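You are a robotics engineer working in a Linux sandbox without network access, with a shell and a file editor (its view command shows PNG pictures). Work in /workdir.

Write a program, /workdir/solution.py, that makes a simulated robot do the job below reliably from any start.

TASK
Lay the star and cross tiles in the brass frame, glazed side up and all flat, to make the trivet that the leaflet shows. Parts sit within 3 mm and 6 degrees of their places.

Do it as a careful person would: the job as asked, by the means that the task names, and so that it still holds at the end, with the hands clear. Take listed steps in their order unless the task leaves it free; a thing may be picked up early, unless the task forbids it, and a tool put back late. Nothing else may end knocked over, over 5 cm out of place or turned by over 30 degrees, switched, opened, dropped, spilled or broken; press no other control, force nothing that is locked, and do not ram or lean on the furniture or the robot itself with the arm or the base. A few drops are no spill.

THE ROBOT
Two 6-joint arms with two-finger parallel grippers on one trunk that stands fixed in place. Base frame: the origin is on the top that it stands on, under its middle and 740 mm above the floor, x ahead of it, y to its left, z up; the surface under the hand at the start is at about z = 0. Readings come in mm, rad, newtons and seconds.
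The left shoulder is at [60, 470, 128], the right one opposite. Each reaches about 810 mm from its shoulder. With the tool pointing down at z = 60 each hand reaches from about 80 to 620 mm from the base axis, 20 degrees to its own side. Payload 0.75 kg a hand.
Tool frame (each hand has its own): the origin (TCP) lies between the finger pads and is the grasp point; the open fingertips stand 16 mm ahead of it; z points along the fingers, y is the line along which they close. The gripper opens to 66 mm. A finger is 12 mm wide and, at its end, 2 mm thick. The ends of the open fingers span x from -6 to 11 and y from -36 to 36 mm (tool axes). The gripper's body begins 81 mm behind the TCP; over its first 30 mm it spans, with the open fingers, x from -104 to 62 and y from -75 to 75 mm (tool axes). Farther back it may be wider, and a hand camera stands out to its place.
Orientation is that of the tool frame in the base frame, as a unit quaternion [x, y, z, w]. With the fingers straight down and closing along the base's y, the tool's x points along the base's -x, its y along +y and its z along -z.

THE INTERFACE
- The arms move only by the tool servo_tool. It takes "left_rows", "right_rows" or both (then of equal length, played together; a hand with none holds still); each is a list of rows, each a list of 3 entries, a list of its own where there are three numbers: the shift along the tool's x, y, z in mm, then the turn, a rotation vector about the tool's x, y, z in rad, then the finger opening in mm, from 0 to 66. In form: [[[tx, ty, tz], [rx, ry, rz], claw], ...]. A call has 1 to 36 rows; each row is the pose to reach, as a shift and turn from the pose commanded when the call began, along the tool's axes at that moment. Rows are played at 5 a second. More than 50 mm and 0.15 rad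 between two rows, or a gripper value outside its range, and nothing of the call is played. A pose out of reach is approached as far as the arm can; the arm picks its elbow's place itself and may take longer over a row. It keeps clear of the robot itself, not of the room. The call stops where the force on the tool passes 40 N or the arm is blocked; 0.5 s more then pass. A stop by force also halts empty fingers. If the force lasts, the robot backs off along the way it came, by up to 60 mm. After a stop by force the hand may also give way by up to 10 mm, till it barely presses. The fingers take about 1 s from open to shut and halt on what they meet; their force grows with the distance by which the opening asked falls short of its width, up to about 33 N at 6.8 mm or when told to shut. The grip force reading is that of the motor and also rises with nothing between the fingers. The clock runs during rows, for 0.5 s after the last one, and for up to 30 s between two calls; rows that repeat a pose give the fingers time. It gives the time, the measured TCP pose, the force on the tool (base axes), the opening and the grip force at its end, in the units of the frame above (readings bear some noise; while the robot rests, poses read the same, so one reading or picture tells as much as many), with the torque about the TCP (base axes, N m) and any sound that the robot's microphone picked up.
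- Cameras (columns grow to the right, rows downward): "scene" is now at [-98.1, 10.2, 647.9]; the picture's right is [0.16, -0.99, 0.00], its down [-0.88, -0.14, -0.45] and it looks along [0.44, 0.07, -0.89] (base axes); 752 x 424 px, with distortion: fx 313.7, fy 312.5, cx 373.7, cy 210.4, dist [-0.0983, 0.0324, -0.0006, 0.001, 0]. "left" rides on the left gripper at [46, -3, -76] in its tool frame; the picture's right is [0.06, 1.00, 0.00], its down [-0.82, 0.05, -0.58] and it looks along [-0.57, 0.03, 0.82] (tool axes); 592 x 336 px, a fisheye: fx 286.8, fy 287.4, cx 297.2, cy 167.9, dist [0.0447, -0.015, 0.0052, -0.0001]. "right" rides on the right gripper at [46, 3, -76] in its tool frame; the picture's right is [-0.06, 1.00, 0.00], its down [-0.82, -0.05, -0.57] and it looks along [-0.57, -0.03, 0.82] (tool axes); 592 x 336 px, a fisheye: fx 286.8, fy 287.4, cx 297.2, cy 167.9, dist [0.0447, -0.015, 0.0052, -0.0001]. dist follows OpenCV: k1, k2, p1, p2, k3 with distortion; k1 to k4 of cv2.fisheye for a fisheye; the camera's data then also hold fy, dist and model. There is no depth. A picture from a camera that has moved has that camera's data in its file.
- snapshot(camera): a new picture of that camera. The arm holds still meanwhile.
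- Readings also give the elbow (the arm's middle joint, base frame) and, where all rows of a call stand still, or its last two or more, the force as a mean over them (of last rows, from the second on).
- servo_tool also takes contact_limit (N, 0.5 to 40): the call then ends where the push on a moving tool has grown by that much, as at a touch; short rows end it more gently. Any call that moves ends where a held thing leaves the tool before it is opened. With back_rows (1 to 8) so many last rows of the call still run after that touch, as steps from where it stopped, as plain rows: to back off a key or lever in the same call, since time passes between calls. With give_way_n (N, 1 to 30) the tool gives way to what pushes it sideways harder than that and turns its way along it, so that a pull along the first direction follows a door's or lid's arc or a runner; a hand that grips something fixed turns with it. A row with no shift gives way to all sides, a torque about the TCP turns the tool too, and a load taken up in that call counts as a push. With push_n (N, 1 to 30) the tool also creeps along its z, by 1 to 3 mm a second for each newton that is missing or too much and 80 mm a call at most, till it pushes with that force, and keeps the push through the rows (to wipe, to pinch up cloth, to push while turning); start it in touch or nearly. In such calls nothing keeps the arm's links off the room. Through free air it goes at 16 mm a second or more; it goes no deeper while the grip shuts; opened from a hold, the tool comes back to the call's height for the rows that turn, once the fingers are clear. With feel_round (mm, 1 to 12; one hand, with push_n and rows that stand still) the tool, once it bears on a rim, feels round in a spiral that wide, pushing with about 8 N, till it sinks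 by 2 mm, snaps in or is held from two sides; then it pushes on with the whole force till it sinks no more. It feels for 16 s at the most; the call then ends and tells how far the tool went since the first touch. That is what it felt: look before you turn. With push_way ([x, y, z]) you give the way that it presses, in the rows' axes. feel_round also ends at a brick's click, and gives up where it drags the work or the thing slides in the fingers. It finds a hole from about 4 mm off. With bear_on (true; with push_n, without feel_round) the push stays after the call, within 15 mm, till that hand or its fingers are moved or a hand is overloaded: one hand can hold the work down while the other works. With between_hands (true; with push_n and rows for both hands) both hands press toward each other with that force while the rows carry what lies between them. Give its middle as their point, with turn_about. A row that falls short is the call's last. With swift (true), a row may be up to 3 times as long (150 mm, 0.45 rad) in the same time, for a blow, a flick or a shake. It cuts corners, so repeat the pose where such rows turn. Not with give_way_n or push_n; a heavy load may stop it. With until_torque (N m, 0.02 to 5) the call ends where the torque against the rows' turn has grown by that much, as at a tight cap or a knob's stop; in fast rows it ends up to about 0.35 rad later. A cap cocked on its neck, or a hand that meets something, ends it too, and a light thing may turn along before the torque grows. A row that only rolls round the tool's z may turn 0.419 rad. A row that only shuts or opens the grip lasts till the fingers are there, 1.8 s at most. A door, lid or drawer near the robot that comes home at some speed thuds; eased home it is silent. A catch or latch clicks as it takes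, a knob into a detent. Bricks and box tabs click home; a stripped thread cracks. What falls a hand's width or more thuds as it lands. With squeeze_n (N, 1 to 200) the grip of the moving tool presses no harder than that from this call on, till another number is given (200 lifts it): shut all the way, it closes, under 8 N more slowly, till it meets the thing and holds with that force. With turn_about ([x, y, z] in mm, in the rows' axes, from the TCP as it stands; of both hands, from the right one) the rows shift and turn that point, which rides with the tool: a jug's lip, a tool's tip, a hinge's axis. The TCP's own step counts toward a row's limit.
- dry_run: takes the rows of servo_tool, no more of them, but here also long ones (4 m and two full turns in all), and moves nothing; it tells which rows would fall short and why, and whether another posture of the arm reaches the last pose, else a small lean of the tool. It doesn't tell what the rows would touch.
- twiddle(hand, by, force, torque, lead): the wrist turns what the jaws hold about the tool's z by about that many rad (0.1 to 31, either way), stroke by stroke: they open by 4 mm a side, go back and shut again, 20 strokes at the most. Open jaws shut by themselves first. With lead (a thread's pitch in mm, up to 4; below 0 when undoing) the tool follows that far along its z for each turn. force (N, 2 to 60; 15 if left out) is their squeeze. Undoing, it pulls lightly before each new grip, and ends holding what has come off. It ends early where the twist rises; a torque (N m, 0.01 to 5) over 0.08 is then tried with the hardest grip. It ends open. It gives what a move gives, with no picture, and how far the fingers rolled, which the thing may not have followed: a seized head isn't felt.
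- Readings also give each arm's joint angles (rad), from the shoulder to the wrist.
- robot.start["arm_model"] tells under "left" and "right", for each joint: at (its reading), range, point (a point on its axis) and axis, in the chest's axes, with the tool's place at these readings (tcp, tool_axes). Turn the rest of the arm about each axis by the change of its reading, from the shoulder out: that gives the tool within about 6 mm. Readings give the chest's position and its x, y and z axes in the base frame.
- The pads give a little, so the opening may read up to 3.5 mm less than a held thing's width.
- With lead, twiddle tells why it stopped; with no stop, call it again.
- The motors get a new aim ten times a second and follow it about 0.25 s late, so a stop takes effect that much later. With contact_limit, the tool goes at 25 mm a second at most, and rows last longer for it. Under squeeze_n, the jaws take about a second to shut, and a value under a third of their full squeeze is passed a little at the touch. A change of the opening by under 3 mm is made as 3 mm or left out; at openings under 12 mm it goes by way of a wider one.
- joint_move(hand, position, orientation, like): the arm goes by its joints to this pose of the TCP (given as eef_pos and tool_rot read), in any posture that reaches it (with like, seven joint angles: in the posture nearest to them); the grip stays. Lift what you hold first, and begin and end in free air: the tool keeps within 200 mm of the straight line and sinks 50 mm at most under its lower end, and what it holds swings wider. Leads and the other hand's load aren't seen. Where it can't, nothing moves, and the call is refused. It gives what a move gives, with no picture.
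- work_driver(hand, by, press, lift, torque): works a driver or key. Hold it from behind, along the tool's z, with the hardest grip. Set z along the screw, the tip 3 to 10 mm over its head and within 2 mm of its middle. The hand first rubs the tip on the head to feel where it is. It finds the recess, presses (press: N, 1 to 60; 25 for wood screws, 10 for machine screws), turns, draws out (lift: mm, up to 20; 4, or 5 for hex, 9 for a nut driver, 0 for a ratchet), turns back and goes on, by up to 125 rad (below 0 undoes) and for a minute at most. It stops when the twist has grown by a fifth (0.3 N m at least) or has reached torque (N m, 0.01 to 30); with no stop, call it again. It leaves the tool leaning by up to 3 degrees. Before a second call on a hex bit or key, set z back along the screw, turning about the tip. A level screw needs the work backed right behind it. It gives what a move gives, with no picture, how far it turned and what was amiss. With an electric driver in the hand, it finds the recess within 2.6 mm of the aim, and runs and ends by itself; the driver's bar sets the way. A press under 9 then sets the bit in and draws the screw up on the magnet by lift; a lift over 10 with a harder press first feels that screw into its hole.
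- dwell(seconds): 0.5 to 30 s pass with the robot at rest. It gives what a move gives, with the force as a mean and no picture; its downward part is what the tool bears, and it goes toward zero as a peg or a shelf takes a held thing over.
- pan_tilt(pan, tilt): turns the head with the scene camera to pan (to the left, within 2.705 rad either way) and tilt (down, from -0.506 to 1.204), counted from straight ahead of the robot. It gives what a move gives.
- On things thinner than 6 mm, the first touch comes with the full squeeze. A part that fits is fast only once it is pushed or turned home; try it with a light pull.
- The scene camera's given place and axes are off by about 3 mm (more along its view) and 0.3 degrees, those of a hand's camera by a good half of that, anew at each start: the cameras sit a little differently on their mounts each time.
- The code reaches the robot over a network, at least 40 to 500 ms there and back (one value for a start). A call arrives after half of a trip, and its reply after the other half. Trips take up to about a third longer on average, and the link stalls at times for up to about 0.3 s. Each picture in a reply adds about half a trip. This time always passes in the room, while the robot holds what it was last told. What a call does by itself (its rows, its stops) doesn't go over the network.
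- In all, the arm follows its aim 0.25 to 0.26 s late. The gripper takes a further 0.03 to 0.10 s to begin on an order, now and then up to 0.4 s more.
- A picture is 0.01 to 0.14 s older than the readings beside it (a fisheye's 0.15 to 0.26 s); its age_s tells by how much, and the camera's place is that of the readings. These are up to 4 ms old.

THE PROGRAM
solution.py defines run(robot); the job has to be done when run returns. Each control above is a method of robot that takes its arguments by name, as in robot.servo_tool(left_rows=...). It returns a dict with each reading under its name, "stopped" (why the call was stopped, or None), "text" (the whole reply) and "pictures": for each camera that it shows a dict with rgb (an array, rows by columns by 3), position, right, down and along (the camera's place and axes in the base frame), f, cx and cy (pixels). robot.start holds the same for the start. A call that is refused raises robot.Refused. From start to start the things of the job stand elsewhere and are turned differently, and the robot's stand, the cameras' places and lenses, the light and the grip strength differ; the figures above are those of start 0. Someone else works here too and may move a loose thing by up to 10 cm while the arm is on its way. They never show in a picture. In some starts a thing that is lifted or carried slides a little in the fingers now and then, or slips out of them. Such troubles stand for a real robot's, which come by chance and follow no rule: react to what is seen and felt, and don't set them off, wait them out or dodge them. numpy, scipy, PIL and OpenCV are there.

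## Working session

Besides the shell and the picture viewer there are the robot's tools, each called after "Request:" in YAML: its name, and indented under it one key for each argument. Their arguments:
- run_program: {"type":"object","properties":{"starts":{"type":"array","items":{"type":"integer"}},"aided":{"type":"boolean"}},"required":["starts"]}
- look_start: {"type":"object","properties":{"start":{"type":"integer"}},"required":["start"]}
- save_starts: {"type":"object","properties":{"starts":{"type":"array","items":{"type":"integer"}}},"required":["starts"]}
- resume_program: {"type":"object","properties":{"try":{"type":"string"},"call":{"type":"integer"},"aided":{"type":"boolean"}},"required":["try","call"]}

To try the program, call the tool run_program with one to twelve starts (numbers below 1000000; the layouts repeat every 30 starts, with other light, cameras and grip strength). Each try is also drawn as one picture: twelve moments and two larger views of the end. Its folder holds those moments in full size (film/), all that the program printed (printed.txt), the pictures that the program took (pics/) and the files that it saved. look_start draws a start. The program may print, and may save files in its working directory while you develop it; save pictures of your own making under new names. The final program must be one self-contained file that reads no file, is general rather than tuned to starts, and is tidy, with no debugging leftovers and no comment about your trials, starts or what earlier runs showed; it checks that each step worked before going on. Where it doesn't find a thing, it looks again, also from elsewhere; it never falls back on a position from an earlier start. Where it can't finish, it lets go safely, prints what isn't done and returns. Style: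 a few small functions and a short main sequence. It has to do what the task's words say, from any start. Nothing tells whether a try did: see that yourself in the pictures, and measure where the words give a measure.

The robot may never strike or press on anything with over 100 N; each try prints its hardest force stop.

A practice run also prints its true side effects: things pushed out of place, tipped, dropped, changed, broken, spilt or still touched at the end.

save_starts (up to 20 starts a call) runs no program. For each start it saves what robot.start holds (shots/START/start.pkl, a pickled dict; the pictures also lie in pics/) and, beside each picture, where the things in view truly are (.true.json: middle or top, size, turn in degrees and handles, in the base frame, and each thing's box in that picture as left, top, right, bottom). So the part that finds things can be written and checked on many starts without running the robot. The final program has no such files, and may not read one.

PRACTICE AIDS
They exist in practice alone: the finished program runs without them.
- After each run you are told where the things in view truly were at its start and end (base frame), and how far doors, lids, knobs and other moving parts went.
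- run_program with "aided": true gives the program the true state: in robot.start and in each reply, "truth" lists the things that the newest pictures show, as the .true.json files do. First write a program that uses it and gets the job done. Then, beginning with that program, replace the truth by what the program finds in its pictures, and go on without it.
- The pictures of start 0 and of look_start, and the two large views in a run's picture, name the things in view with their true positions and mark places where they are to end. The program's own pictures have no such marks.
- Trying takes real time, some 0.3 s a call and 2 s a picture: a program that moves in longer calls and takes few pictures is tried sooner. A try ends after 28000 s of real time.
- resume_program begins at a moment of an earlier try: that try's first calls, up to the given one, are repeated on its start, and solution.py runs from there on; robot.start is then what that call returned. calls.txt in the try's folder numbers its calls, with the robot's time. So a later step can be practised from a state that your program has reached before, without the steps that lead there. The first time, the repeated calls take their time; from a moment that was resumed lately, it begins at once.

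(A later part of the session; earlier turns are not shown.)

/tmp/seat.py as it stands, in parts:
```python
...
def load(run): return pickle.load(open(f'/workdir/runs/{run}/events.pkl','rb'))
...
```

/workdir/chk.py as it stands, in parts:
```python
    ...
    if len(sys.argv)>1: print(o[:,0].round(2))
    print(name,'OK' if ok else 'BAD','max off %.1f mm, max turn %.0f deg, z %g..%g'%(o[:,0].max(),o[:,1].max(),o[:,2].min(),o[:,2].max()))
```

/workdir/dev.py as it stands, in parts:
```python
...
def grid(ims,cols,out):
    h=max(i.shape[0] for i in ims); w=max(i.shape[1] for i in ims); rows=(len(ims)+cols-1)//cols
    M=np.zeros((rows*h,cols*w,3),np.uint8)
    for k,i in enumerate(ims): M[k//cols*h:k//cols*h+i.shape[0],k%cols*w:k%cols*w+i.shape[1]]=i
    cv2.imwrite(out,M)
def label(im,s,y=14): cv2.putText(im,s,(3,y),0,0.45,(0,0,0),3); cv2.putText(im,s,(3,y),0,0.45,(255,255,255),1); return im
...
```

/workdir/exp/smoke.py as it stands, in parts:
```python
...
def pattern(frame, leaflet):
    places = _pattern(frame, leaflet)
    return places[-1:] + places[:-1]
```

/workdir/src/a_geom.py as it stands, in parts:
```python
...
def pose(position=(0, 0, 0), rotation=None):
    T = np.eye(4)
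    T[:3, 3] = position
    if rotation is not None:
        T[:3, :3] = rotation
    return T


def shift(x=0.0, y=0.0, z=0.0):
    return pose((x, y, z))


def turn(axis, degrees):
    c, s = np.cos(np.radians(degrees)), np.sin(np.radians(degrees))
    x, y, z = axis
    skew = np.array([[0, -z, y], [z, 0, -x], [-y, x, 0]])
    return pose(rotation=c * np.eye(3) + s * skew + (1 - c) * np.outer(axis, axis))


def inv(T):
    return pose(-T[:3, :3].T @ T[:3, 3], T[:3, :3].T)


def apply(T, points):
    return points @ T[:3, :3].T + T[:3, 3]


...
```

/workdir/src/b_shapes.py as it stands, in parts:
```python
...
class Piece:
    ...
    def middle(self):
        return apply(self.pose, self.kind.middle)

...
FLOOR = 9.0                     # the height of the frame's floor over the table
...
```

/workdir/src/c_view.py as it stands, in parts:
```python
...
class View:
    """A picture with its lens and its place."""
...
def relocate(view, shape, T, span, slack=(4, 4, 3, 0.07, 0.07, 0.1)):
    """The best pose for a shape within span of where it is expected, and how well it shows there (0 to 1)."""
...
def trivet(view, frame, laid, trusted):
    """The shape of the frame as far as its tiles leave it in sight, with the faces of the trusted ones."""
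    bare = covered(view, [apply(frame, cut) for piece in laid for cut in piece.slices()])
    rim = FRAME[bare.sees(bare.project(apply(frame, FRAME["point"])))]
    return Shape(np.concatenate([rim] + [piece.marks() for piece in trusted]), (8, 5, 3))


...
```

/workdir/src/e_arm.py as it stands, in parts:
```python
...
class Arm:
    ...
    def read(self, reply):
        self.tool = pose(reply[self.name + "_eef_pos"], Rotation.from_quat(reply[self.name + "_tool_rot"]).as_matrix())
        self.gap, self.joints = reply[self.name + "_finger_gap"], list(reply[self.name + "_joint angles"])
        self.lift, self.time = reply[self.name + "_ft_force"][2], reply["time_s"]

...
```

Request:
run_program:
  starts: [1020,1021,1022,1023,1024,1025,1026,1027,1028,1029]

```text
start 1020: the program ran to its end; ended at 1164 s after 495 calls; force stops 0; side effects: none; picture: runs/035_start1020/film.png
truly, at the start (base frame, mm): brass trivet frame middle [215.0, -23.0, 10.0], turned -96.0 degrees; black corner tile middle [284.0, 282.0, 16.0], turned 90.0 degrees; teal edge tile middle [348.0, 289.0, 16.0], turned 10.0 degrees; blue star tile middle [190.0, 325.0, 16.0], turned -118.0 degrees; black corner tile middle [357.0, -213.0, 16.0], turned -78.0 degrees; teal edge tile middle [339.0, -307.0, 16.0], turned -147.0 degrees; white star tile middle [313.0, 192.0, 16.0], turned -173.0 degrees; black corner tile middle [391.0, 235.0, 16.0], turned -60.0 degrees; teal edge tile middle [412.0, 152.0, 16.0], turned 154.0 degrees; blue star tile middle [403.0, -437.0, 16.0], turned -39.0 degrees; black corner tile middle [257.0, -185.0, 16.0], turned -153.0 degrees; teal edge tile middle [422.0, -301.0, 16.0], turned -72.0 degrees; white star tile middle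 [251.0, -323.0, 16.0], turned 73.0 degrees; yellow cross tile middle [233.0, 120.0, 16.0], turned -74.0 degrees; trivet leaflet middle [571.0, 1.0, 133.0], turned -89.0 degrees; brown felt board middle [301.0, 239.0, 5.0], turned -80.0 degrees
truly, at the end (base frame, mm): brass trivet frame middle [215.0, -23.0, 10.0], turned -96.0 degrees; black corner tile middle [169.0, 32.0, 16.0], turned -96.0 degrees; teal edge tile middle [220.0, 26.0, 16.0], turned 174.0 degrees; blue star tile middle [185.0, 14.0, 16.0], turned -141.0 degrees; black corner tile middle [161.0, -69.0, 16.0], turned -6.0 degrees; teal edge tile middle [265.0, -28.0, 16.0], turned 84.0 degrees; white star tile middle [251.0, 6.0, 16.0], turned 174.0 degrees; black corner tile middle [270.0, 21.0, 16.0], turned 175.0 degrees; teal edge tile middle [166.0, -18.0, 16.0], turned -97.0 degrees; blue star tile middle [245.0, -59.0, 16.0], turned 39.0 degrees; black corner tile middle [260.0, -78.0, 16.0], turned 84.0 degrees; teal edge tile middle [210.0, -73.0, 16.0], turned -5.0 degrees; white star tile middle [179.0, -54.0, 16.0], turned 84.0 degrees; yellow cross tile middle [215.0, -23.0, 16.0], turned -95.0 degrees; red felt board middle [326.0, -311.0, 5.0], turned -93.0 degrees; brown felt board middle [301.0, 239.0, 5.0], turned -80.0 degrees
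The trivet is laid.

start 1021: the program ran to its end; ended at 1408 s after 589 calls; force stops 0; side effects: none; picture: runs/035_start1021/film.png
truly, at the start (base frame, mm): brass trivet frame middle [245.0, -26.0, 10.0], turned -7.0 degrees; black corner tile middle [374.0, 362.0, 16.0], turned -96.0 degrees; teal edge tile middle [168.0, 330.0, 16.0], turned 113.0 degrees; blue star tile middle [278.0, 365.0, 16.0], turned 56.0 degrees; black corner tile middle [258.0, -396.0, 16.0], turned -122.0 degrees; teal edge tile middle [406.0, -261.0, 16.0], turned -101.0 degrees; white star tile middle [215.0, 249.0, 16.0], turned -79.0 degrees; black corner tile middle [387.0, 252.0, 13.0], turned 82.0 degrees; teal edge tile middle [312.0, 221.0, 16.0], turned 22.0 degrees; blue star tile middle [172.0, -179.0, 13.0], turned 120.0 degrees; black corner tile middle [332.0, -395.0, 16.0], turned -47.0 degrees; teal edge tile middle [429.0, -427.0, 16.0], turned 94.0 degrees; white star tile middle [243.0, -281.0, 16.0], turned 10.0 degrees; yellow cross tile middle [206.0, 132.0, 16.0], turned -94.0 degrees; brown felt board middle [267.0, 252.0, 5.0], turned -86.0 degrees; red felt board middle [295.0, -285.0, 5.0], turned -90.0 degrees
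truly, at the end (base frame, mm): brass trivet frame middle [245.0, -26.0, 10.0], turned -7.0 degrees; black corner tile middle [300.0, 17.0, 16.0], turned 172.0 degrees; teal edge tile middle [196.0, -20.0, 16.0], turned -97.0 degrees; blue star tile middle [217.0, 10.0, 16.0], turned -7.0 degrees; black corner tile middle [190.0, -70.0, 16.0], turned -6.0 degrees; teal edge tile middle [294.0, -32.0, 16.0], turned 84.0 degrees; white star tile middle [282.0, 2.0, 16.0], turned -97.0 degrees; black corner tile middle [202.0, 29.0, 16.0], turned -98.0 degrees; teal edge tile middle [251.0, 24.0, 16.0], turned 173.0 degrees; blue star tile middle [275.0, -63.0, 16.0], turned 129.0 degrees; black corner tile middle [290.0, -81.0, 16.0], turned 83.0 degrees; teal edge tile middle [239.0, -76.0, 16.0], turned -7.0 degrees; white star tile middle [208.0, -56.0, 16.0], turned 39.0 degrees; yellow cross tile middle [245.0, -27.0, 16.0], turned -96.0 degrees; red felt board middle [295.0, -285.0, 5.0], turned -90.0 degrees; brown felt board middle [267.0, 252.0, 5.0], turned -86.0 degrees
Looked again 1 x because the right arm didn't get there: stopped in row 14 (right hand): the held thing left the tool; the commanded pose is now the measured one.
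The trivet is laid.

start 1022: the program ran to its end; ended at 1057 s after 446 calls; force stops 0; side effects: none; picture: runs/035_start1022/film.png
truly, at the start (base frame, mm): brass trivet frame middle [260.0, -30.0, 10.0], turned -88.0 degrees; black corner tile middle [396.0, 390.0, 16.0], turned -1.0 degrees; teal edge tile middle [417.0, 276.0, 11.0], turned -40.0 degrees; blue star tile middle [255.0, 400.0, 13.0], turned -175.0 degrees; black corner tile middle [396.0, -175.0, 16.0], turned -3.0 degrees; teal edge tile middle [259.0, -185.0, 16.0], turned 5.0 degrees; white star tile middle [195.0, 241.0, 16.0], turned 166.0 degrees; black corner tile middle [352.0, 200.0, 16.0], turned 31.0 degrees; teal edge tile middle [300.0, 113.0, 16.0], turned 115.0 degrees; blue star tile middle [169.0, -211.0, 13.0], turned -102.0 degrees; black corner tile middle [315.0, -250.0, 16.0], turned 117.0 degrees; teal edge tile middle [228.0, -336.0, 16.0], turned 165.0 degrees; white star tile middle [226.0, -430.0, 14.0], turned 122.0 degrees; yellow cross tile middle [193.0, 123.0, 16.0], turned -139.0 degrees; brown felt board middle [295.0, 245.0, 5.0], turned -90.0 degrees; red felt board middle [290.0, -285.0, 5.0], turned -92.0 degrees
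truly, at the end (base frame, mm): brass trivet frame middle [260.0, -30.0, 10.0], turned -88.0 degrees; black corner tile middle [308.0, 22.0, 16.0], turned -178.0 degrees; teal edge tile middle [210.0, -32.0, 16.0], turned -88.0 degrees; blue star tile middle [226.0, 2.0, 16.0], turned 137.0 degrees; black corner tile middle [211.0, -82.0, 16.0], turned 2.0 degrees; teal edge tile middle [310.0, -28.0, 16.0], turned 93.0 degrees; white star tile middle [292.0, 6.0, 16.0], turned 137.0 degrees; black corner tile middle [207.0, 18.0, 16.0], turned -88.0 degrees; teal edge tile middle [258.0, 20.0, 16.0], turned -177.0 degrees; blue star tile middle [295.0, -61.0, 16.0], turned -131.0 degrees; black corner tile middle [313.0, -78.0, 16.0], turned 92.0 degrees; teal edge tile middle [263.0, -80.0, 16.0], turned 4.0 degrees; white star tile middle [227.0, -65.0, 16.0], turned -177.0 degrees; yellow cross tile middle [261.0, -29.0, 16.0], turned -87.0 degrees; red felt board middle [290.0, -285.0, 5.0], turned -92.0 degrees; brown felt board middle [295.0, 245.0, 5.0], turned -90.0 degrees
The trivet is laid.

start 1023: the program ran to its end; ended at 1389 s after 617 calls; force stops 0; side effects: none; picture: runs/035_start1023/film.png
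truly, at the start (base frame, mm): brass trivet frame middle [280.0, -29.0, 10.0], turned 8.0 degrees; black corner tile middle [408.0, 247.0, 16.0], turned 8.0 degrees; teal edge tile middle [352.0, 293.0, 16.0], turned 3.0 degrees; blue star tile middle [240.0, 398.0, 14.0], turned -51.0 degrees; black corner tile middle [340.0, -398.0, 16.0], turned 71.0 degrees; teal edge tile middle [293.0, -164.0, 16.0], turned -29.0 degrees; white star tile middle [192.0, 269.0, 16.0], turned 21.0 degrees; black corner tile middle [228.0, 158.0, 16.0], turned -140.0 degrees; teal edge tile middle [418.0, 401.0, 7.0], turned 48.0 degrees; blue star tile middle [275.0, -284.0, 16.0], turned 167.0 degrees; black corner tile middle [371.0, -268.0, 16.0], turned -18.0 degrees; teal edge tile middle [175.0, -179.0, 16.0], turned -102.0 degrees; white star tile middle [237.0, -422.0, 16.0], turned -145.0 degrees; yellow cross tile middle [340.0, 129.0, 16.0], turned -131.0 degrees; brown felt board middle [299.0, 250.0, 5.0], turned -87.0 degrees; trivet leaflet middle [562.0, 92.0, 133.0], turned -87.0 degrees
truly, at the end (base frame, mm): brass trivet frame middle [280.0, -29.0, 10.0], turned 8.0 degrees; black corner tile middle [323.0, 27.0, 16.0], turned -173.0 degrees; teal edge tile middle [230.0, -36.0, 16.0], turned -82.0 degrees; blue star tile middle [242.0, -2.0, 16.0], turned -127.0 degrees; black corner tile middle [337.0, -70.0, 16.0], turned 97.0 degrees; teal edge tile middle [288.0, -79.0, 16.0], turned 8.0 degrees; white star tile middle [307.0, 8.0, 16.0], turned 7.0 degrees; black corner tile middle [223.0, 14.0, 16.0], turned -82.0 degrees; teal edge tile middle [271.0, 21.0, 16.0], turned -172.0 degrees; blue star tile middle [317.0, -56.0, 16.0], turned -172.0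 degrees; black corner tile middle [238.0, -86.0, 16.0], turned 9.0 degrees; teal edge tile middle [329.0, -22.0, 16.0], turned 99.0 degrees; white star tile middle [251.0, -67.0, 16.0], turned -81.0 degrees; yellow cross tile middle [279.0, -30.0, 16.0], turned -81.0 degrees; red felt board middle [309.0, -286.0, 5.0], turned -88.0 degrees; brown felt board middle [299.0, 250.0, 5.0], turned -87.0 degrees
Looked again 1 x because the blue star tile isn't where it was.
The trivet is laid.

start 1024: the program ran to its end; ended at 1144 s after 509 calls; force stops 0; side effects: none; picture: runs/035_start1024/film.png
truly, at the start (base frame, mm): brass trivet frame middle [261.0, -25.0, 10.0], turned -83.0 degrees; black corner tile middle [362.0, 393.0, 16.0], turned 79.0 degrees; teal edge tile middle [385.0, 244.0, 16.0], turned -105.0 degrees; blue star tile middle [243.0, 342.0, 16.0], turned -90.0 degrees; black corner tile middle [428.0, -321.0, 7.0], turned -31.0 degrees; teal edge tile middle [426.0, -231.0, 7.0], turned -92.0 degrees; white star tile middle [243.0, 245.0, 16.0], turned -83.0 degrees; black corner tile middle [236.0, 410.0, 7.0], turned 62.0 degrees; teal edge tile middle [406.0, 149.0, 16.0], turned -10.0 degrees; blue star tile middle [406.0, -434.0, 13.0], turned 11.0 degrees; black corner tile middle [383.0, -155.0, 16.0], turned -155.0 degrees; teal edge tile middle [276.0, -428.0, 14.0], turned -54.0 degrees; white star tile middle [258.0, -182.0, 16.0], turned 175.0 degrees; yellow cross tile middle [214.0, 154.0, 16.0], turned -19.0 degrees; brown felt board middle [295.0, 245.0, 5.0], turned -90.0 degrees; red felt board middle [290.0, -280.0, 5.0], turned -91.0 degrees
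truly, at the end (base frame, mm): brass trivet frame middle [261.0, -25.0, 10.0], turned -83.0 degrees; black corner tile middle [205.0, 18.0, 16.0], turned -82.0 degrees; teal edge tile middle [253.0, 25.0, 16.0], turned -172.0 degrees; blue star tile middle [223.0, 4.0, 16.0], turned -127.0 degrees; black corner tile middle [217.0, -80.0, 16.0], turned 7.0 degrees; teal edge tile middle [268.0, -74.0, 16.0], turned 7.0 degrees; white star tile middle [289.0, 11.0, 16.0], turned -82.0 degrees; black corner tile middle [304.0, 30.0, 16.0], turned -172.0 degrees; teal edge tile middle [212.0, -31.0, 16.0], turned -83.0 degrees; blue star tile middle [299.0, -53.0, 16.0], turned 98.0 degrees; black corner tile middle [317.0, -67.0, 16.0], turned 97.0 degrees; teal edge tile middle [311.0, -19.0, 16.0], turned 98.0 degrees; white star tile middle [232.0, -61.0, 16.0], turned -172.0 degrees; yellow cross tile middle [260.0, -25.0, 16.0], turned 7.0 degrees; red felt board middle [290.0, -280.0, 5.0], turned -91.0 degrees; brown felt board middle [295.0, 245.0, 5.0], turned -90.0 degrees
Looked again 1 x because the right arm didn't get there: stopped in row 8 (right hand): the held thing left the tool; the commanded pose is now the measured one.
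The trivet is laid.

start 1025: the program ran to its end; ended at 1370 s after 519 calls; force stops 0; side effects: none; picture: runs/035_start1025/film.png
truly, at the start (base frame, mm): brass trivet frame middle [346.0, -43.0, 10.0], turned -92.0 degrees; black corner tile middle [196.0, 310.0, 16.0], turned 161.0 degrees; teal edge tile middle [363.0, 274.0, 16.0], turned -2.0 degrees; blue star tile middle [203.0, 394.0, 13.0], turned -51.0 degrees; black corner tile middle [315.0, -323.0, 16.0], turned 179.0 degrees; teal edge tile middle [383.0, -316.0, 16.0], turned -126.0 degrees; white star tile middle [220.0, 232.0, 16.0], turned 15.0 degrees; black corner tile middle [421.0, 229.0, 16.0], turned -97.0 degrees; teal edge tile middle [402.0, 96.0, 16.0], turned 143.0 degrees; blue star tile middle [220.0, -289.0, 16.0], turned -50.0 degrees; black corner tile middle [241.0, -197.0, 16.0], turned -65.0 degrees; teal edge tile middle [378.0, -176.0, 16.0], turned -48.0 degrees; white star tile middle [263.0, -432.0, 14.0], turned -154.0 degrees; yellow cross tile middle [208.0, 131.0, 16.0], turned -34.0 degrees; trivet leaflet middle [561.0, 17.0, 133.0], turned -92.0 degrees; brown felt board middle [306.0, 235.0, 5.0], turned -92.0 degrees
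truly, at the end (base frame, mm): brass trivet frame middle [346.0, -43.0, 10.0], turned -92.0 degrees; black corner tile middle [299.0, 10.0, 16.0], turned -93.0 degrees; teal edge tile middle [296.0, -41.0, 16.0], turned -92.0 degrees; blue star tile middle [315.0, -8.0, 16.0], turned 132.0 degrees; black corner tile middle [393.0, -96.0, 16.0], turned 86.0 degrees; teal edge tile middle [396.0, -46.0, 16.0], turned 88.0 degrees; white star tile middle [381.0, -11.0, 16.0], turned -138.0 degrees; black corner tile middle [398.0, 5.0, 16.0], turned 178.0 degrees; teal edge tile middle [349.0, 7.0, 16.0], turned 177.0 degrees; blue star tile middle [377.0, -78.0, 16.0], turned 43.0 degrees; black corner tile middle [295.0, -91.0, 16.0], turned -4.0 degrees; teal edge tile middle [344.0, -93.0, 16.0], turned -3.0 degrees; white star tile middle [312.0, -75.0, 16.0], turned -92.0 degrees; yellow cross tile middle [346.0, -44.0, 16.0], turned -2.0 degrees; red felt board middle [295.0, -285.0, 5.0], turned -90.0 degrees; brown felt board middle [306.0, 235.0, 5.0], turned -92.0 degrees
The trivet is laid.

start 1026: the program ran to its end; ended at 1700 s after 722 calls; force stops 0; side effects: none; picture: runs/035_start1026/film.png
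truly, at the start (base frame, mm): brass trivet frame middle [265.0, -38.0, 10.0], turned -89.0 degrees; black corner tile middle [321.0, 228.0, 16.0], turned -74.0 degrees; teal edge tile middle [266.0, 283.0, 16.0], turned -103.0 degrees; blue star tile middle [168.0, 351.0, 13.0], turned 57.0 degrees; black corner tile middle [384.0, -159.0, 16.0], turned -162.0 degrees; teal edge tile middle [351.0, -312.0, 16.0], turned 45.0 degrees; white star tile middle [330.0, 397.0, 15.0], turned -156.0 degrees; black corner tile middle [264.0, 140.0, 16.0], turned 32.0 degrees; teal edge tile middle [411.0, 204.0, 11.0], turned -22.0 degrees; blue star tile middle [240.0, -344.0, 16.0], turned 44.0 degrees; black corner tile middle [230.0, -437.0, 12.0], turned -84.0 degrees; teal edge tile middle [333.0, -418.0, 16.0], turned 110.0 degrees; white star tile middle [224.0, -194.0, 16.0], turned 172.0 degrees; yellow cross tile middle [182.0, 131.0, 16.0], turned 117.0 degrees; brown felt board middle [290.0, 254.0, 5.0], turned -91.0 degrees; red felt board middle [295.0, -285.0, 5.0], turned -90.0 degrees
truly, at the end (base frame, mm): brass trivet frame middle [265.0, -38.0, 10.0], turned -89.0 degrees; black corner tile middle [214.0, 11.0, 16.0], turned -89.0 degrees; teal edge tile middle [215.0, -38.0, 16.0], turned -90.0 degrees; blue star tile middle [231.0, -5.0, 16.0], turned -179.0 degrees; black corner tile middle [317.0, -87.0, 16.0], turned 91.0 degrees; teal edge tile middle [266.0, -88.0, 16.0], turned 1.0 degrees; white star tile middle [297.0, -5.0, 16.0], turned 136.0 degrees; black corner tile middle [314.0, 13.0, 16.0], turned 180.0 degrees; teal edge tile middle [264.0, 13.0, 16.0], turned -179.0 degrees; blue star tile middle [299.0, -71.0, 16.0],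 turned 91.0 degrees; black corner tile middle [216.0, -89.0, 16.0], turned 1.0 degrees; teal edge tile middle [315.0, -37.0, 16.0], turned 92.0 degrees; white star tile middle [232.0, -72.0, 16.0], turned -134.0 degrees; yellow cross tile middle [265.0, -38.0, 16.0], turned -179.0 degrees; red felt board middle [295.0, -285.0, 5.0], turned -90.0 degrees; brown felt board middle [290.0, 253.0, 5.0], turned -91.0 degrees
Looked again 1 x because the right arm didn't get there: stopped in row 8 (right hand): the held thing left the tool; the commanded pose is now the measured one.
Looked again 1 x because the left arm didn't get there: stopped in row 26 (left hand): the held thing left the tool; the commanded pose is now the measured one.
Looked again 5 x because the frame isn't where it was.
The trivet is laid.

start 1027: the program ran to its end; ended at 1397 s after 591 calls; force stops 0; side effects: none; picture: runs/035_start1027/film.png
truly, at the start (base frame, mm): brass trivet frame middle [247.0, -11.0, 10.0], turned -88.0 degrees; black corner tile middle [424.0, 221.0, 16.0], turned 90.0 degrees; teal edge tile middle [422.0, 359.0, 10.0], turned -7.0 degrees; blue star tile middle [243.0, 342.0, 16.0], turned -90.0 degrees; black corner tile middle [221.0, -173.0, 16.0], turned 166.0 degrees; teal edge tile middle [406.0, -279.0, 15.0], turned 174.0 degrees; white star tile middle [328.0, 309.0, 16.0], turned 10.0 degrees; black corner tile middle [429.0, 282.0, 16.0], turned -117.0 degrees; teal edge tile middle [296.0, 124.0, 16.0], turned 148.0 degrees; blue star tile middle [182.0, -248.0, 16.0], turned 174.0 degrees; black corner tile middle [263.0, -130.0, 16.0], turned -151.0 degrees; teal edge tile middle [341.0, -414.0, 16.0], turned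 -87.0 degrees; white star tile middle [263.0, -393.0, 16.0], turned -118.0 degrees; yellow cross tile middle [194.0, 133.0, 16.0], turned 67.0 degrees; brown felt board middle [295.0, 245.0, 5.0], turned -90.0 degrees; red felt board middle [290.0, -278.0, 5.0], turned -86.0 degrees
truly, at the end (base frame, mm): brass trivet frame middle [247.0, -11.0, 10.0], turned -88.0 degrees; black corner tile middle [196.0, 37.0, 16.0], turned -88.0 degrees; teal edge tile middle [197.0, -11.0, 16.0], turned -88.0 degrees; blue star tile middle [213.0, 21.0, 16.0], turned -133.0 degrees; black corner tile middle [298.0, -59.0, 16.0], turned 95.0 degrees; teal edge tile middle [297.0, -10.0, 16.0], turned 92.0 degrees; white star tile middle [279.0, 23.0, 16.0], turned -43.0 degrees; black corner tile middle [295.0, 42.0, 16.0], turned -178.0 degrees; teal edge tile middle [245.0, 39.0, 16.0], turned -178.0 degrees; blue star tile middle [280.0, -43.0, 16.0], turned -178.0 degrees; black corner tile middle [199.0, -62.0, 16.0], turned 3.0 degrees; teal edge tile middle [248.0, -61.0, 16.0], turned 2.0 degrees; white star tile middle [215.0, -45.0, 16.0], turned -88.0 degrees; yellow cross tile middle [246.0, -11.0, 16.0], turned 92.0 degrees; red felt board middle [290.0, -278.0, 5.0], turned -86.0 degrees; brown felt board middle [295.0, 245.0, 5.0], turned -90.0 degrees
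The trivet is laid.

start 1028: the program ran to its end; ended at 1446 s after 595 calls; force stops 0; side effects: none; picture: runs/035_start1028/film.png
truly, at the start (base frame, mm): brass trivet frame middle [203.0, 1.0, 10.0], turned -1.0 degrees; black corner tile middle [250.0, 260.0, 16.0], turned 135.0 degrees; teal edge tile middle [339.0, 280.0, 16.0], turned 0.0 degrees; blue star tile middle [197.0, 389.0, 14.0], turned 179.0 degrees; black corner tile middle [423.0, -235.0, 0.0], turned -110.0 degrees; teal edge tile middle [306.0, -151.0, 16.0], turned 135.0 degrees; white star tile middle [172.0, 244.0, 16.0], turned 19.0 degrees; black corner tile middle [347.0, 373.0, 16.0], turned 30.0 degrees; teal edge tile middle [364.0, 123.0, 16.0], turned -43.0 degrees; blue star tile middle [208.0, -213.0, 16.0], turned 27.0 degrees; black corner tile middle [352.0, -224.0, 16.0], turned -123.0 degrees; teal edge tile middle [322.0, -396.0, 16.0], turned -52.0 degrees; white star tile middle [219.0, -368.0, 16.0], turned -20.0 degrees; yellow cross tile middle [266.0, 176.0, 16.0], turned 172.0 degrees; brown felt board middle [284.0, 240.0, 5.0], turned -90.0 degrees; red felt board middle [288.0, -264.0, 5.0], turned -95.0 degrees
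truly, at the end (base frame, mm): brass trivet frame middle [203.0, 1.0, 10.0], turned -1.0 degrees; black corner tile middle [155.0, 51.0, 16.0], turned -90.0 degrees; teal edge tile middle [204.0, 51.0, 16.0], turned 179.0 degrees; blue star tile middle [171.0, 34.0, 16.0], turned 134.0 degrees; black corner tile middle [253.0, -49.0, 16.0], turned 89.0 degrees; teal edge tile middle [254.0, 0.0, 16.0], turned 89.0 degrees; white star tile middle [236.0, 34.0, 16.0], turned -1.0 degrees; black corner tile middle [255.0, 50.0, 16.0], turned 179.0 degrees; teal edge tile middle [154.0, 2.0, 16.0], turned -92.0 degrees; blue star tile middle [236.0, -32.0, 16.0], turned 44.0 degrees; black corner tile middle [154.0, -48.0, 16.0], turned -1.0 degrees; teal edge tile middle [202.0, -49.0, 16.0], turned -1.0 degrees; white star tile middle [170.0, -32.0, 16.0], turned -46.0 degrees; yellow cross tile middle [204.0, 1.0, 16.0], turned 179.0 degrees; red felt board middle [288.0, -264.0, 5.0], turned -95.0 degrees; brown felt board middle [284.0, 240.0, 5.0], turned -90.0 degrees
The trivet is laid.

start 1029: the program ran to its end; ended at 1425 s after 611 calls; force stops 0; side effects: none; picture: runs/035_start1029/film.png
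truly, at the start (base frame, mm): brass trivet frame middle [257.0, -12.0, 10.0], turned 101.0 degrees; black corner tile middle [409.0, 400.0, 7.0], turned -6.0 degrees; teal edge tile middle [373.0, 284.0, 16.0], turned 162.0 degrees; blue star tile middle [180.0, 356.0, 16.0], turned -78.0 degrees; black corner tile middle [166.0, -157.0, 11.0], turned 92.0 degrees; teal edge tile middle [365.0, -242.0, 16.0], turned 68.0 degrees; white star tile middle [225.0, 253.0, 16.0], turned -84.0 degrees; black corner tile middle [265.0, 318.0, 16.0], turned -2.0 degrees; teal edge tile middle [304.0, 151.0, 16.0], turned -104.0 degrees; blue star tile middle [378.0, -430.0, 13.0], turned -108.0 degrees; black corner tile middle [341.0, -166.0, 16.0], turned 131.0 degrees; teal edge tile middle [264.0, -184.0, 16.0], turned -58.0 degrees; white star tile middle [179.0, -234.0, 15.0], turned 4.0 degrees; yellow cross tile middle [306.0, 400.0, 14.0], turned -172.0 degrees; red felt board middle [294.0, -277.0, 5.0], turned -89.0 degrees; brown felt board middle [277.0, 253.0, 5.0], turned -91.0 degrees
truly, at the end (base frame, mm): brass trivet frame middle [257.0, -12.0, 10.0], turned 101.0 degrees; black corner tile middle [296.0, 48.0, 16.0], turned -169.0 degrees; teal edge tile middle [247.0, 37.0, 16.0], turned -168.0 degrees; blue star tile middle [218.0, 14.0, 16.0], turned -78.0 degrees; black corner tile middle [217.0, -71.0, 16.0], turned 11.0 degrees; teal edge tile middle [208.0, -22.0, 16.0], turned -77.0 degrees; white star tile middle [283.0, 28.0, 16.0], turned -78.0 degrees; black corner tile middle [198.0, 27.0, 16.0], turned -78.0 degrees; teal edge tile middle [306.0, -3.0, 16.0], turned 102.0 degrees; blue star tile middle [295.0, -38.0, 16.0], turned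 12.0 degrees; black corner tile middle [316.0, -50.0, 16.0], turned 102.0 degrees; teal edge tile middle [267.0, -61.0, 16.0], turned 12.0 degrees; white star tile middle [232.0, -50.0, 16.0], turned 12.0 degrees; yellow cross tile middle [256.0, -11.0, 16.0], turned 102.0 degrees; red felt board middle [294.0, -277.0, 5.0], turned -89.0 degrees; brown felt board middle [277.0, 253.0, 5.0], turned -91.0 degrees
Looked again 1 x because the right arm didn't get there: stopped in row 7 (right hand): the held thing left the tool; the commanded pose is now the measured one.
Looked again 1 x because the left arm didn't get there: stopped in row 9 (left hand): the held thing left the tool; the commanded pose is now the measured one.
The trivet is laid.
```

```bash
cd /workdir && md5sum solution.py && sed -i "s/^    print(name,'OK'/    if len(sys.argv)>1: print(o[:,0].round(2))\n    print(name,'OK'/" chk.py && python3 chk.py <<'E'
1020: 215 -23 -96 | 169 32 16 -96; 220 26 16 174; 185 14 16 -141; 161 -69 16 -6; 265 -28 16 84; 251 6 16 174; 270 21 16 175; 166 -18 16 -97; 245 -59 16 39; 260 -78 16 84; 210 -73 16 -5; 179 -54 16 84; 215 -23 16 -95
1021: 245 -26 -7 | 300 17 16 172; 196 -20 16 -97; 217 10 16 -7; 190 -70 16 -6; 294 -32 16 84; 282 2 16 -97; 202 29 16 -98; 251 24 16 173; 275 -63 16 129; 290 -81 16 83; 239 -76 16 -7; 208 -56 16 39; 245 -27 16 -96
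1022: 260 -30 -88 | 308 22 16 -178; 210 -32 16 -88; 226 2 16 137; 211 -82 16 2; 310 -28 16 93; 292 6 16 137; 207 18 16 -88; 258 20 16 -177; 295 -61 16 -131; 313 -78 16 92; 263 -80 16 4; 227 -65 16 -177; 261 -29 16 -87
1023: 280 -29 8 | 323 27 16 -173; 230 -36 16 -82; 242 -2 16 -127; 337 -70 16 97; 288 -79 16 8; 307 8 16 7; 223 14 16 -82; 271 21 16 -172; 317 -56 16 -172; 238 -86 16 9; 329 -22 16 99; 251 -67 16 -81; 279 -30 16 -81
1024: 261 -25 -83 | 205 18 16 -82; 253 25 16 -172; 223 4 16 -127; 217 -80 16 7; 268 -74 16 7; 289 11 16 -82; 304 30 16 -172; 212 -31 16 -83; 299 -53 16 98; 317 -67 16 97; 311 -19 16 98; 232 -61 16 -172; 260 -25 16 7
1025: 346 -43 -92 | 299 10 16 -93; 296 -41 16 -92; 315 -8 16 132; 393 -96 16 86; 396 -46 16 88; 381 -11 16 -138; 398 5 16 178; 349 7 16 177; 377 -78 16 43; 295 -91 16 -4; 344 -93 16 -3; 312 -75 16 -92; 346 -44 16 -2
1026: 265 -38 -89 | 214 11 16 -89; 215 -38 16 -90; 231 -5 16 -179; 317 -87 16 91; 266 -88 16 1; 297 -5 16 136; 314 13 16 180; 264 13 16 -179; 299 -71 16 91; 216 -89 16 1; 315 -37 16 92; 232 -72 16 -134; 265 -38 16 -179
1027: 247 -11 -88 | 196 37 16 -88; 197 -11 16 -88; 213 21 16 -133; 298 -59 16 95; 297 -10 16 92; 279 23 16 -43; 295 42 16 -178; 245 39 16 -178; 280 -43 16 -178; 199 -62 16 3; 248 -61 16 2; 215 -45 16 -88; 246 -11 16 92
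1028: 203 1 -1 | 155 51 16 -90; 204 51 16 179; 171 34 16 134; 253 -49 16 89; 254 0 16 89; 236 34 16 -1; 255 50 16 179; 154 2 16 -92; 236 -32 16 44; 154 -48 16 -1; 202 -49 16 -1; 170 -32 16 -46; 204 1 16 179
1029: 257 -12 101 | 296 48 16 -169; 247 37 16 -168; 218 14 16 -78; 217 -71 16 11; 208 -22 16 -77; 283 28 16 -78; 198 27 16 -78; 306 -3 16 102; 295 -38 16 12; 316 -50 16 102; 267 -61 16 12; 232 -50 16 12; 256 -11 16 102
E
python3 chk.py v <<'E'
1018: 289 -72 -88 | 337 -22 16 -178; 288 -23 16 -180; 255 -39 16 -179; 240 -124 16 0; 289 -123 16 2; 321 -39 16 -134; 238 -23 16 -89; 239 -74 16 -89; 321 -106 16 2; 341 -122 16 92; 339 -71 16 91; 256 -107 16 136; 288 -72 16 -89
E
python3 - <<'E'
import json,glob
for f in glob.glob('/workdir/shots/28/**/*.true.json',recursive=True)[:3]:
    d=json.load(open(f)); d=d if isinstance(d,list) else next(v for v in d.values() if isinstance(v,list))
    print([ (t.get('centre'),t.get('yaw')) for t in d if 'frame' in t['name']])
E
python3 -c "
from PIL import Image; import glob
print(Image.open(sorted(glob.glob('/workdir/runs/035_start1020/film/*'))[-1]).size)"; ls runs/034_start1018/pics | tail -4
```

```text
70c323726c7703ae4ea6d1dbf450e1e7  solution.py
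1020 OK max off 1.8 mm, max turn 1 deg, z 16..16
1021 OK max off 1.7 mm, max turn 1 deg, z 16..16
1022 OK max off 1.9 mm, max turn 2 deg, z 16..16
1023 OK max off 2.3 mm, max turn 1 deg, z 16..16
1024 OK max off 2.1 mm, max turn 1 deg, z 16..16
1025 OK max off 1.8 mm, max turn 2 deg, z 16..16
1026 OK max off 1.4 mm, max turn 1 deg, z 16..16
1027 OK max off 1.8 mm, max turn 3 deg, z 16..16
1028 OK max off 1.7 mm, max turn 1 deg, z 16..16
1029 OK max off 1.6 mm, max turn 2 deg, z 16..16
[1.56 0.93 1.18 1.02 2.25 1.14 1.08 0.51 3.04 1.97 0.85 1.46 1.  ]
1018 BAD max off 3.0 mm, max turn 2 deg, z 16..16
[([289.0, -72.0, 10.0], -88.0)]
[([289.0, -72.0, 10.0], -88.0)]
[([289.0, -72.0, 10.0], -88.0)]
(640, 400)
675_right.json
675_right.png
678_right.json
678_right.png
```

```bash
cd /workdir && export OMP_NUM_THREADS=1 OPENBLAS_NUM_THREADS=1 && cat dev.py | head -60; ls runs/034_start1018/pics | tail -24 | tr '\n' ' '; cat runs/034_start1018/pics/678_right.json | tr -d ' \n' | cut -c1-600; echo; tail -12 runs/034_start1018/calls.txt | cut -c1-110
python3 - <<'E'
import glob, numpy as np, cv2
tiles=[]
for s in range(1000,1030):
    d=glob.glob(f'/workdir/runs/03[345]_start{s}')[0]
    im=cv2.imread(sorted(glob.glob(d+'/film/*'))[-1])
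    hsv=cv2.cvtColor(im,cv2.COLOR_BGR2HSV).astype(int)
    m=((hsv[...,0]>80)&(hsv[...,0]<100)&(hsv[...,1]>120)&(hsv[...,2]>110)).astype(np.float32)
    m[:, :220]=0; m[:,420:]=0
    y,x=np.unravel_index(cv2.GaussianBlur(m,(0,0),22).argmax(),m.shape)
    p=cv2.copyMakeBorder(im,60,60,60,60,cv2.BORDER_CONSTANT)[y+60-46:y+60+46,x+60-52:x+60+52]
    p=cv2.resize(p,None,fx=2.3,fy=2.3,interpolation=cv2.INTER_CUBIC)
    cv2.putText(p,str(s),(2,14),0,.5,(0,0,255),2); tiles.append(p)
cv2.imwrite('/workdir/v/ends.png',np.vstack([np.hstack(tiles[i:i+6]) for i in range(0,30,6)]))
E
```

```text
import pickle,sys,glob,os,time
for f in sorted(glob.glob('/workdir/src/[a-y]_*.py')): exec(compile(open(f).read(),f,'exec'))
np.set_printoptions(precision=2,suppress=True,linewidth=200)
def rd(h,r): return pose(r[h+'_eef_pos'],Rotation.from_quat(r[h+'_tool_rot']).as_matrix())
def campose(p):
    return pose(p['position'],Rotation.from_matrix(np.array([p['right'],p['down'],p['along']]).T).as_matrix())
def snaps(path):
    D=pickle.load(open(path,'rb'));S=[];last={}
    for e in D['log']:
        if e['kind']!='snap': last[e['hand']]=e; continue
        p=list(e['r']['pictures'].values())[0]; h=e['hand']
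        if h!='scene': S.append(dict(h=h,pic=p,r=last[h]['r'],cmd=last[h]['cmd'],gap=last[h]['r'][h+'_finger_gap'],tile=e.get('tile')))
    return S,D['truth']
def overlay(view,items,centre=None,half=110,z=3,clear=False):
    im=np.clip(view.rgb[:,:,::-1],0,255).astype(np.uint8).copy()
    if clear: im[view.clear==0]=im[view.clear==0]//2+np.array([60,0,60],np.uint8)
    if centre is None: x0=y0=0; sub=im
    else:
        x0,y0=int(centre[0])-half,int(centre[1])-half
        sub=cv2.copyMakeBorder(im,600,600,600,600,cv2.BORDER_CONSTANT)[y0+600:y0+600+2*half,x0+600:x0+600+2*half]
    sub=cv2.resize(sub,None,fx=z,fy=z,interpolation=cv2.INTER_CUBIC)
    for sh,T in items:
        o=Outline(view,sh,T)
        if len(o.edges)<1: continue
        off,cl=o.search(view,2)
        for p,f,c in zip(o.pixels,off,cl):
            u=((p-(x0,y0)+.5)*z-.5)*16
            cv2.circle(sub,(int(u[0]),int(u[1])),12,(0,255,0) if c>.3 and abs(f)<.8 else (0,0,255),-1,cv2.LINE_AA,4)
    return sub
def grid(ims,cols,out):
    h=max(i.shape[0] for i in ims); w=max(i.shape[1] for i in ims); rows=(len(ims)+cols-1)//cols
    M=np.zeros((rows*h,cols*w,3),np.uint8)
    for k,i in enumerate(ims): M[k//cols*h:k//cols*h+i.shape[0],k%cols*w:k%cols*w+i.shape[1]]=i
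    cv2.imwrite(out,M)
def label(im,s,y=14): cv2.putText(im,s,(3,y),0,0.45,(0,0,0),3); cv2.putText(im,s,(3,y),0,0.45,(255,255,255),1); return im
KIND={'black corner tile':CORNER,'teal edge tile':EDGE,'blue star tile':BLUE_STAR,'white star tile':WHITE_STAR,'yellow cross tile':CROSS}
def truepose(t):
    sh=KIND[t['name']]; mid=(sh.outline.max(0)+sh.outline.min(0))/2
    return pose(t['centre'])@turn(Z,t['yaw'])@shift(-mid[0],-mid[1])
MOUNT0={'left':twist([46.44,-2.85,-76.19,-.48988,-.46076,1.45911]),'right':twist([46.55,2.84,-76.15,-.46799,-.49781,1.57491])}
def rays(view,px):
    u=cv2.fisheye.undistortPoints(np.array(px,float).reshape(-1,1,2),np.array([[view.focal[0],0,view.centre[0]],[0,view.focal[1],view.centre[1]],[0,0,1]]),np.array(view.dist)).reshape(-1,2)
    return unit(np.c_[u,np.ones(len(u))])@view.place[:3,:3].T
def mount_of(st,h,pic=None):
    pic=pic or pickle.load(open(f'/workdir/shots/{st}/start.pkl','rb'))['pictures'][h]
    return inv(fit(View(pic,MOUNT0[h]),Fingers(66),np.eye(4),(16,12,8,5,3,2,2),slack=(2,2,2,.002,.002,.002)))@MOUNT0[h]
def views(path,st):
    S,truth=snaps(path);M={h:mount_of(st,h) for h in('left','right')}
    for s in S:
        tool=campose(s['pic'])@inv(MOUNT0[s['h']]);v=View(s['pic'],tool@M[s['h']])
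        v=covered(v,[apply(tool,p) for p in Fingers(s['gap']).hulls],3);s['v']=v;s['tool']=tool
    return S,truth
import json
def alltruth(st):
    T={}
    for f in glob.glob(f'/workdir/shots/{st%30}/pics/*.true.json'):
        d=json.load(open(f))
        for t in d if isinstance(d,list) else d['things']: T[tuple(t['centre'])]=t
    return list(T.values())
def events(run): return pickle.load(open(f'/workdir/runs/{run}/events.pkl','rb'))
651_right.json 651_right.png 653_right.json 653_right.png 655_right.json 655_right.png 657_right.json 657_right.png 659_right.json 659_right.png 662_right.json 662_right.png 664_right.json 664_right.png 666_right.json 666_right.png 668_right.json 668_right.png 670_right.json 670_right.png 675_right.json 675_right.png 678_right.json 678_right.png {"position":[217.5,-158.1,162.5],"right":[-0.8613,0.5081,0.0002],"down":[0.4142,0.7021,0.5793],"along":[0.2941,0.499,-0.8151],"f":286.8,"cx":297.2,"cy":167.9,"fy":287.4,"dist":[0.0447,-0.015,0.0052,-0.0001],"model":"fisheye","age_s":0.178}

616 1402.1 s servo_tool
617 1405.0 s servo_tool
618 1406.9 s servo_tool
619 1407.1 s snapshot
620 1414.7 s servo_tool
621 1418.2 s servo_tool
622 1418.4 s snapshot
623 1423.7 s servo_tool
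624 1424.8 s servo_tool
625 1427.0 s servo_tool
626 1428.0 s servo_tool
627 1434.2 s servo_tool
```

View /workdir/v/ends.png

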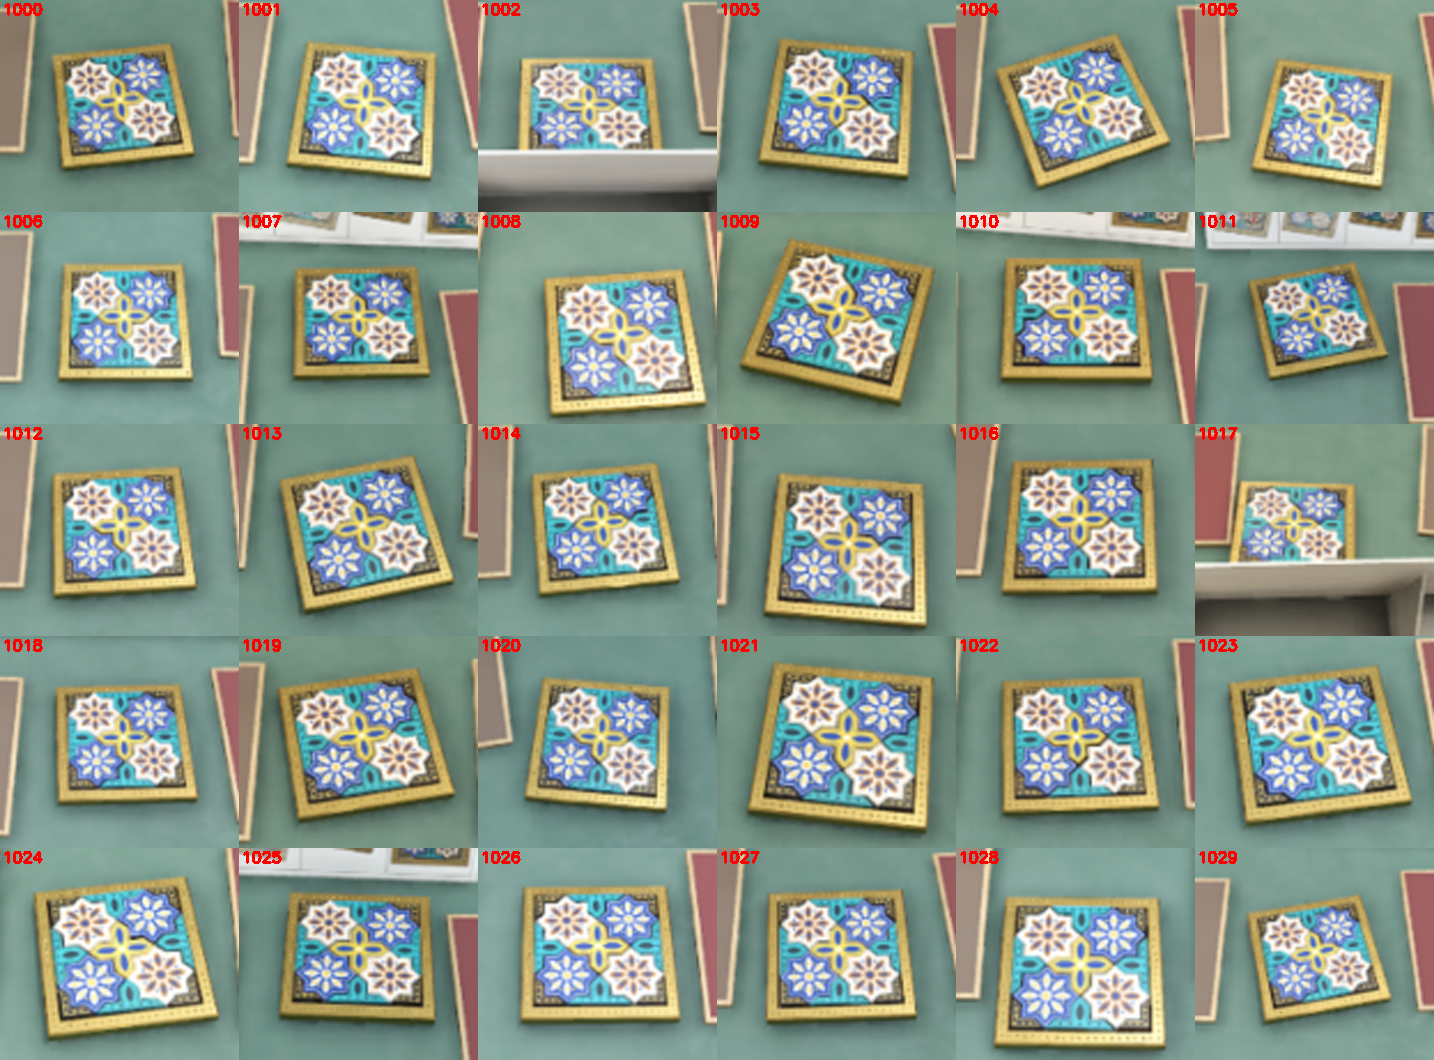

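```bash
cd /workdir && export OMP_NUM_THREADS=1 OPENBLAS_NUM_THREADS=1 && cat > /tmp/m1018.py <<'E'
exec(open('/workdir/dev.py').read())
def load(f):
    p=json.load(open(f[:-4]+'.json')); p['rgb']=cv2.imread(f)[:,:,::-1]; return View(p)
ims=[]
for run,(fx,fy,fa),idx in (('034_start1018',(289,-72,-88),(-1,-2)),('033_start1002',(474,-35,-90),(-1,-2)),('034_start1017',(468,12,-3),(-1,-2))):
    fs=[f for f in sorted(glob.glob(f'/workdir/runs/{run}/pics/*.png'),key=lambda f:int(os.path.basename(f).split('_')[0])) if 'scene' not in f]
    for i in idx:
        v=load(fs[i]); ims.append(label(cv2.imread(fs[i]),run[4:]+' '+os.path.basename(fs[i])))
        if '1018' not in run: continue
        F0=shift(fx,fy,FLOOR)@turn(Z,fa); places=pattern(F0,np.eye(4))
        F,s=max((relocate(v,trivet(v,shift(z=dz)@F0,places,places),shift(z=dz)@F0,42) for dz in (-10,0,10)),key=lambda r:r[1])
        F,s=relocate(v,trivet(v,F,places,[]),F,0)     # the rim alone
        out=[]
        for p in places[8:]:
            T,q=relocate(v,p.kind.face,F@p.pose,5,(4,4,.3,.003,.003,.1)); o=(inv(F)@T)[:2,3]-p.pose[:2,3]
            out.append('%s@%s %.1f mm (%.2f)'%(p.kind.name,apply(F0,p.middle())[:2].round(),np.linalg.norm(o),q))
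        print(os.path.basename(fs[i]),'rim %.2f'%s,*out,sep='\n  ')
grid(ims,2,'/workdir/v/a.png')
E
python3 /tmp/m1018.py
```

```text
678_right.png
  rim 0.65
  blue star@[ 323. -104.] 1.8 mm (0.20)
  blue star@[255. -40.] 0.8 mm (0.96)
  white star@[321. -38.] 0.7 mm (0.74)
  white star@[ 257. -106.] 0.6 mm (0.96)
  cross@[289. -72.] 0.6 mm (0.92)
675_right.png
  rim 0.65
  blue star@[ 323. -104.] 2.0 mm (0.85)
  blue star@[255. -40.] 1.0 mm (0.82)
  white star@[321. -38.] 0.7 mm (0.95)
  white star@[ 257. -106.] 0.8 mm (0.96)
  cross@[289. -72.] 0.6 mm (0.98)
```

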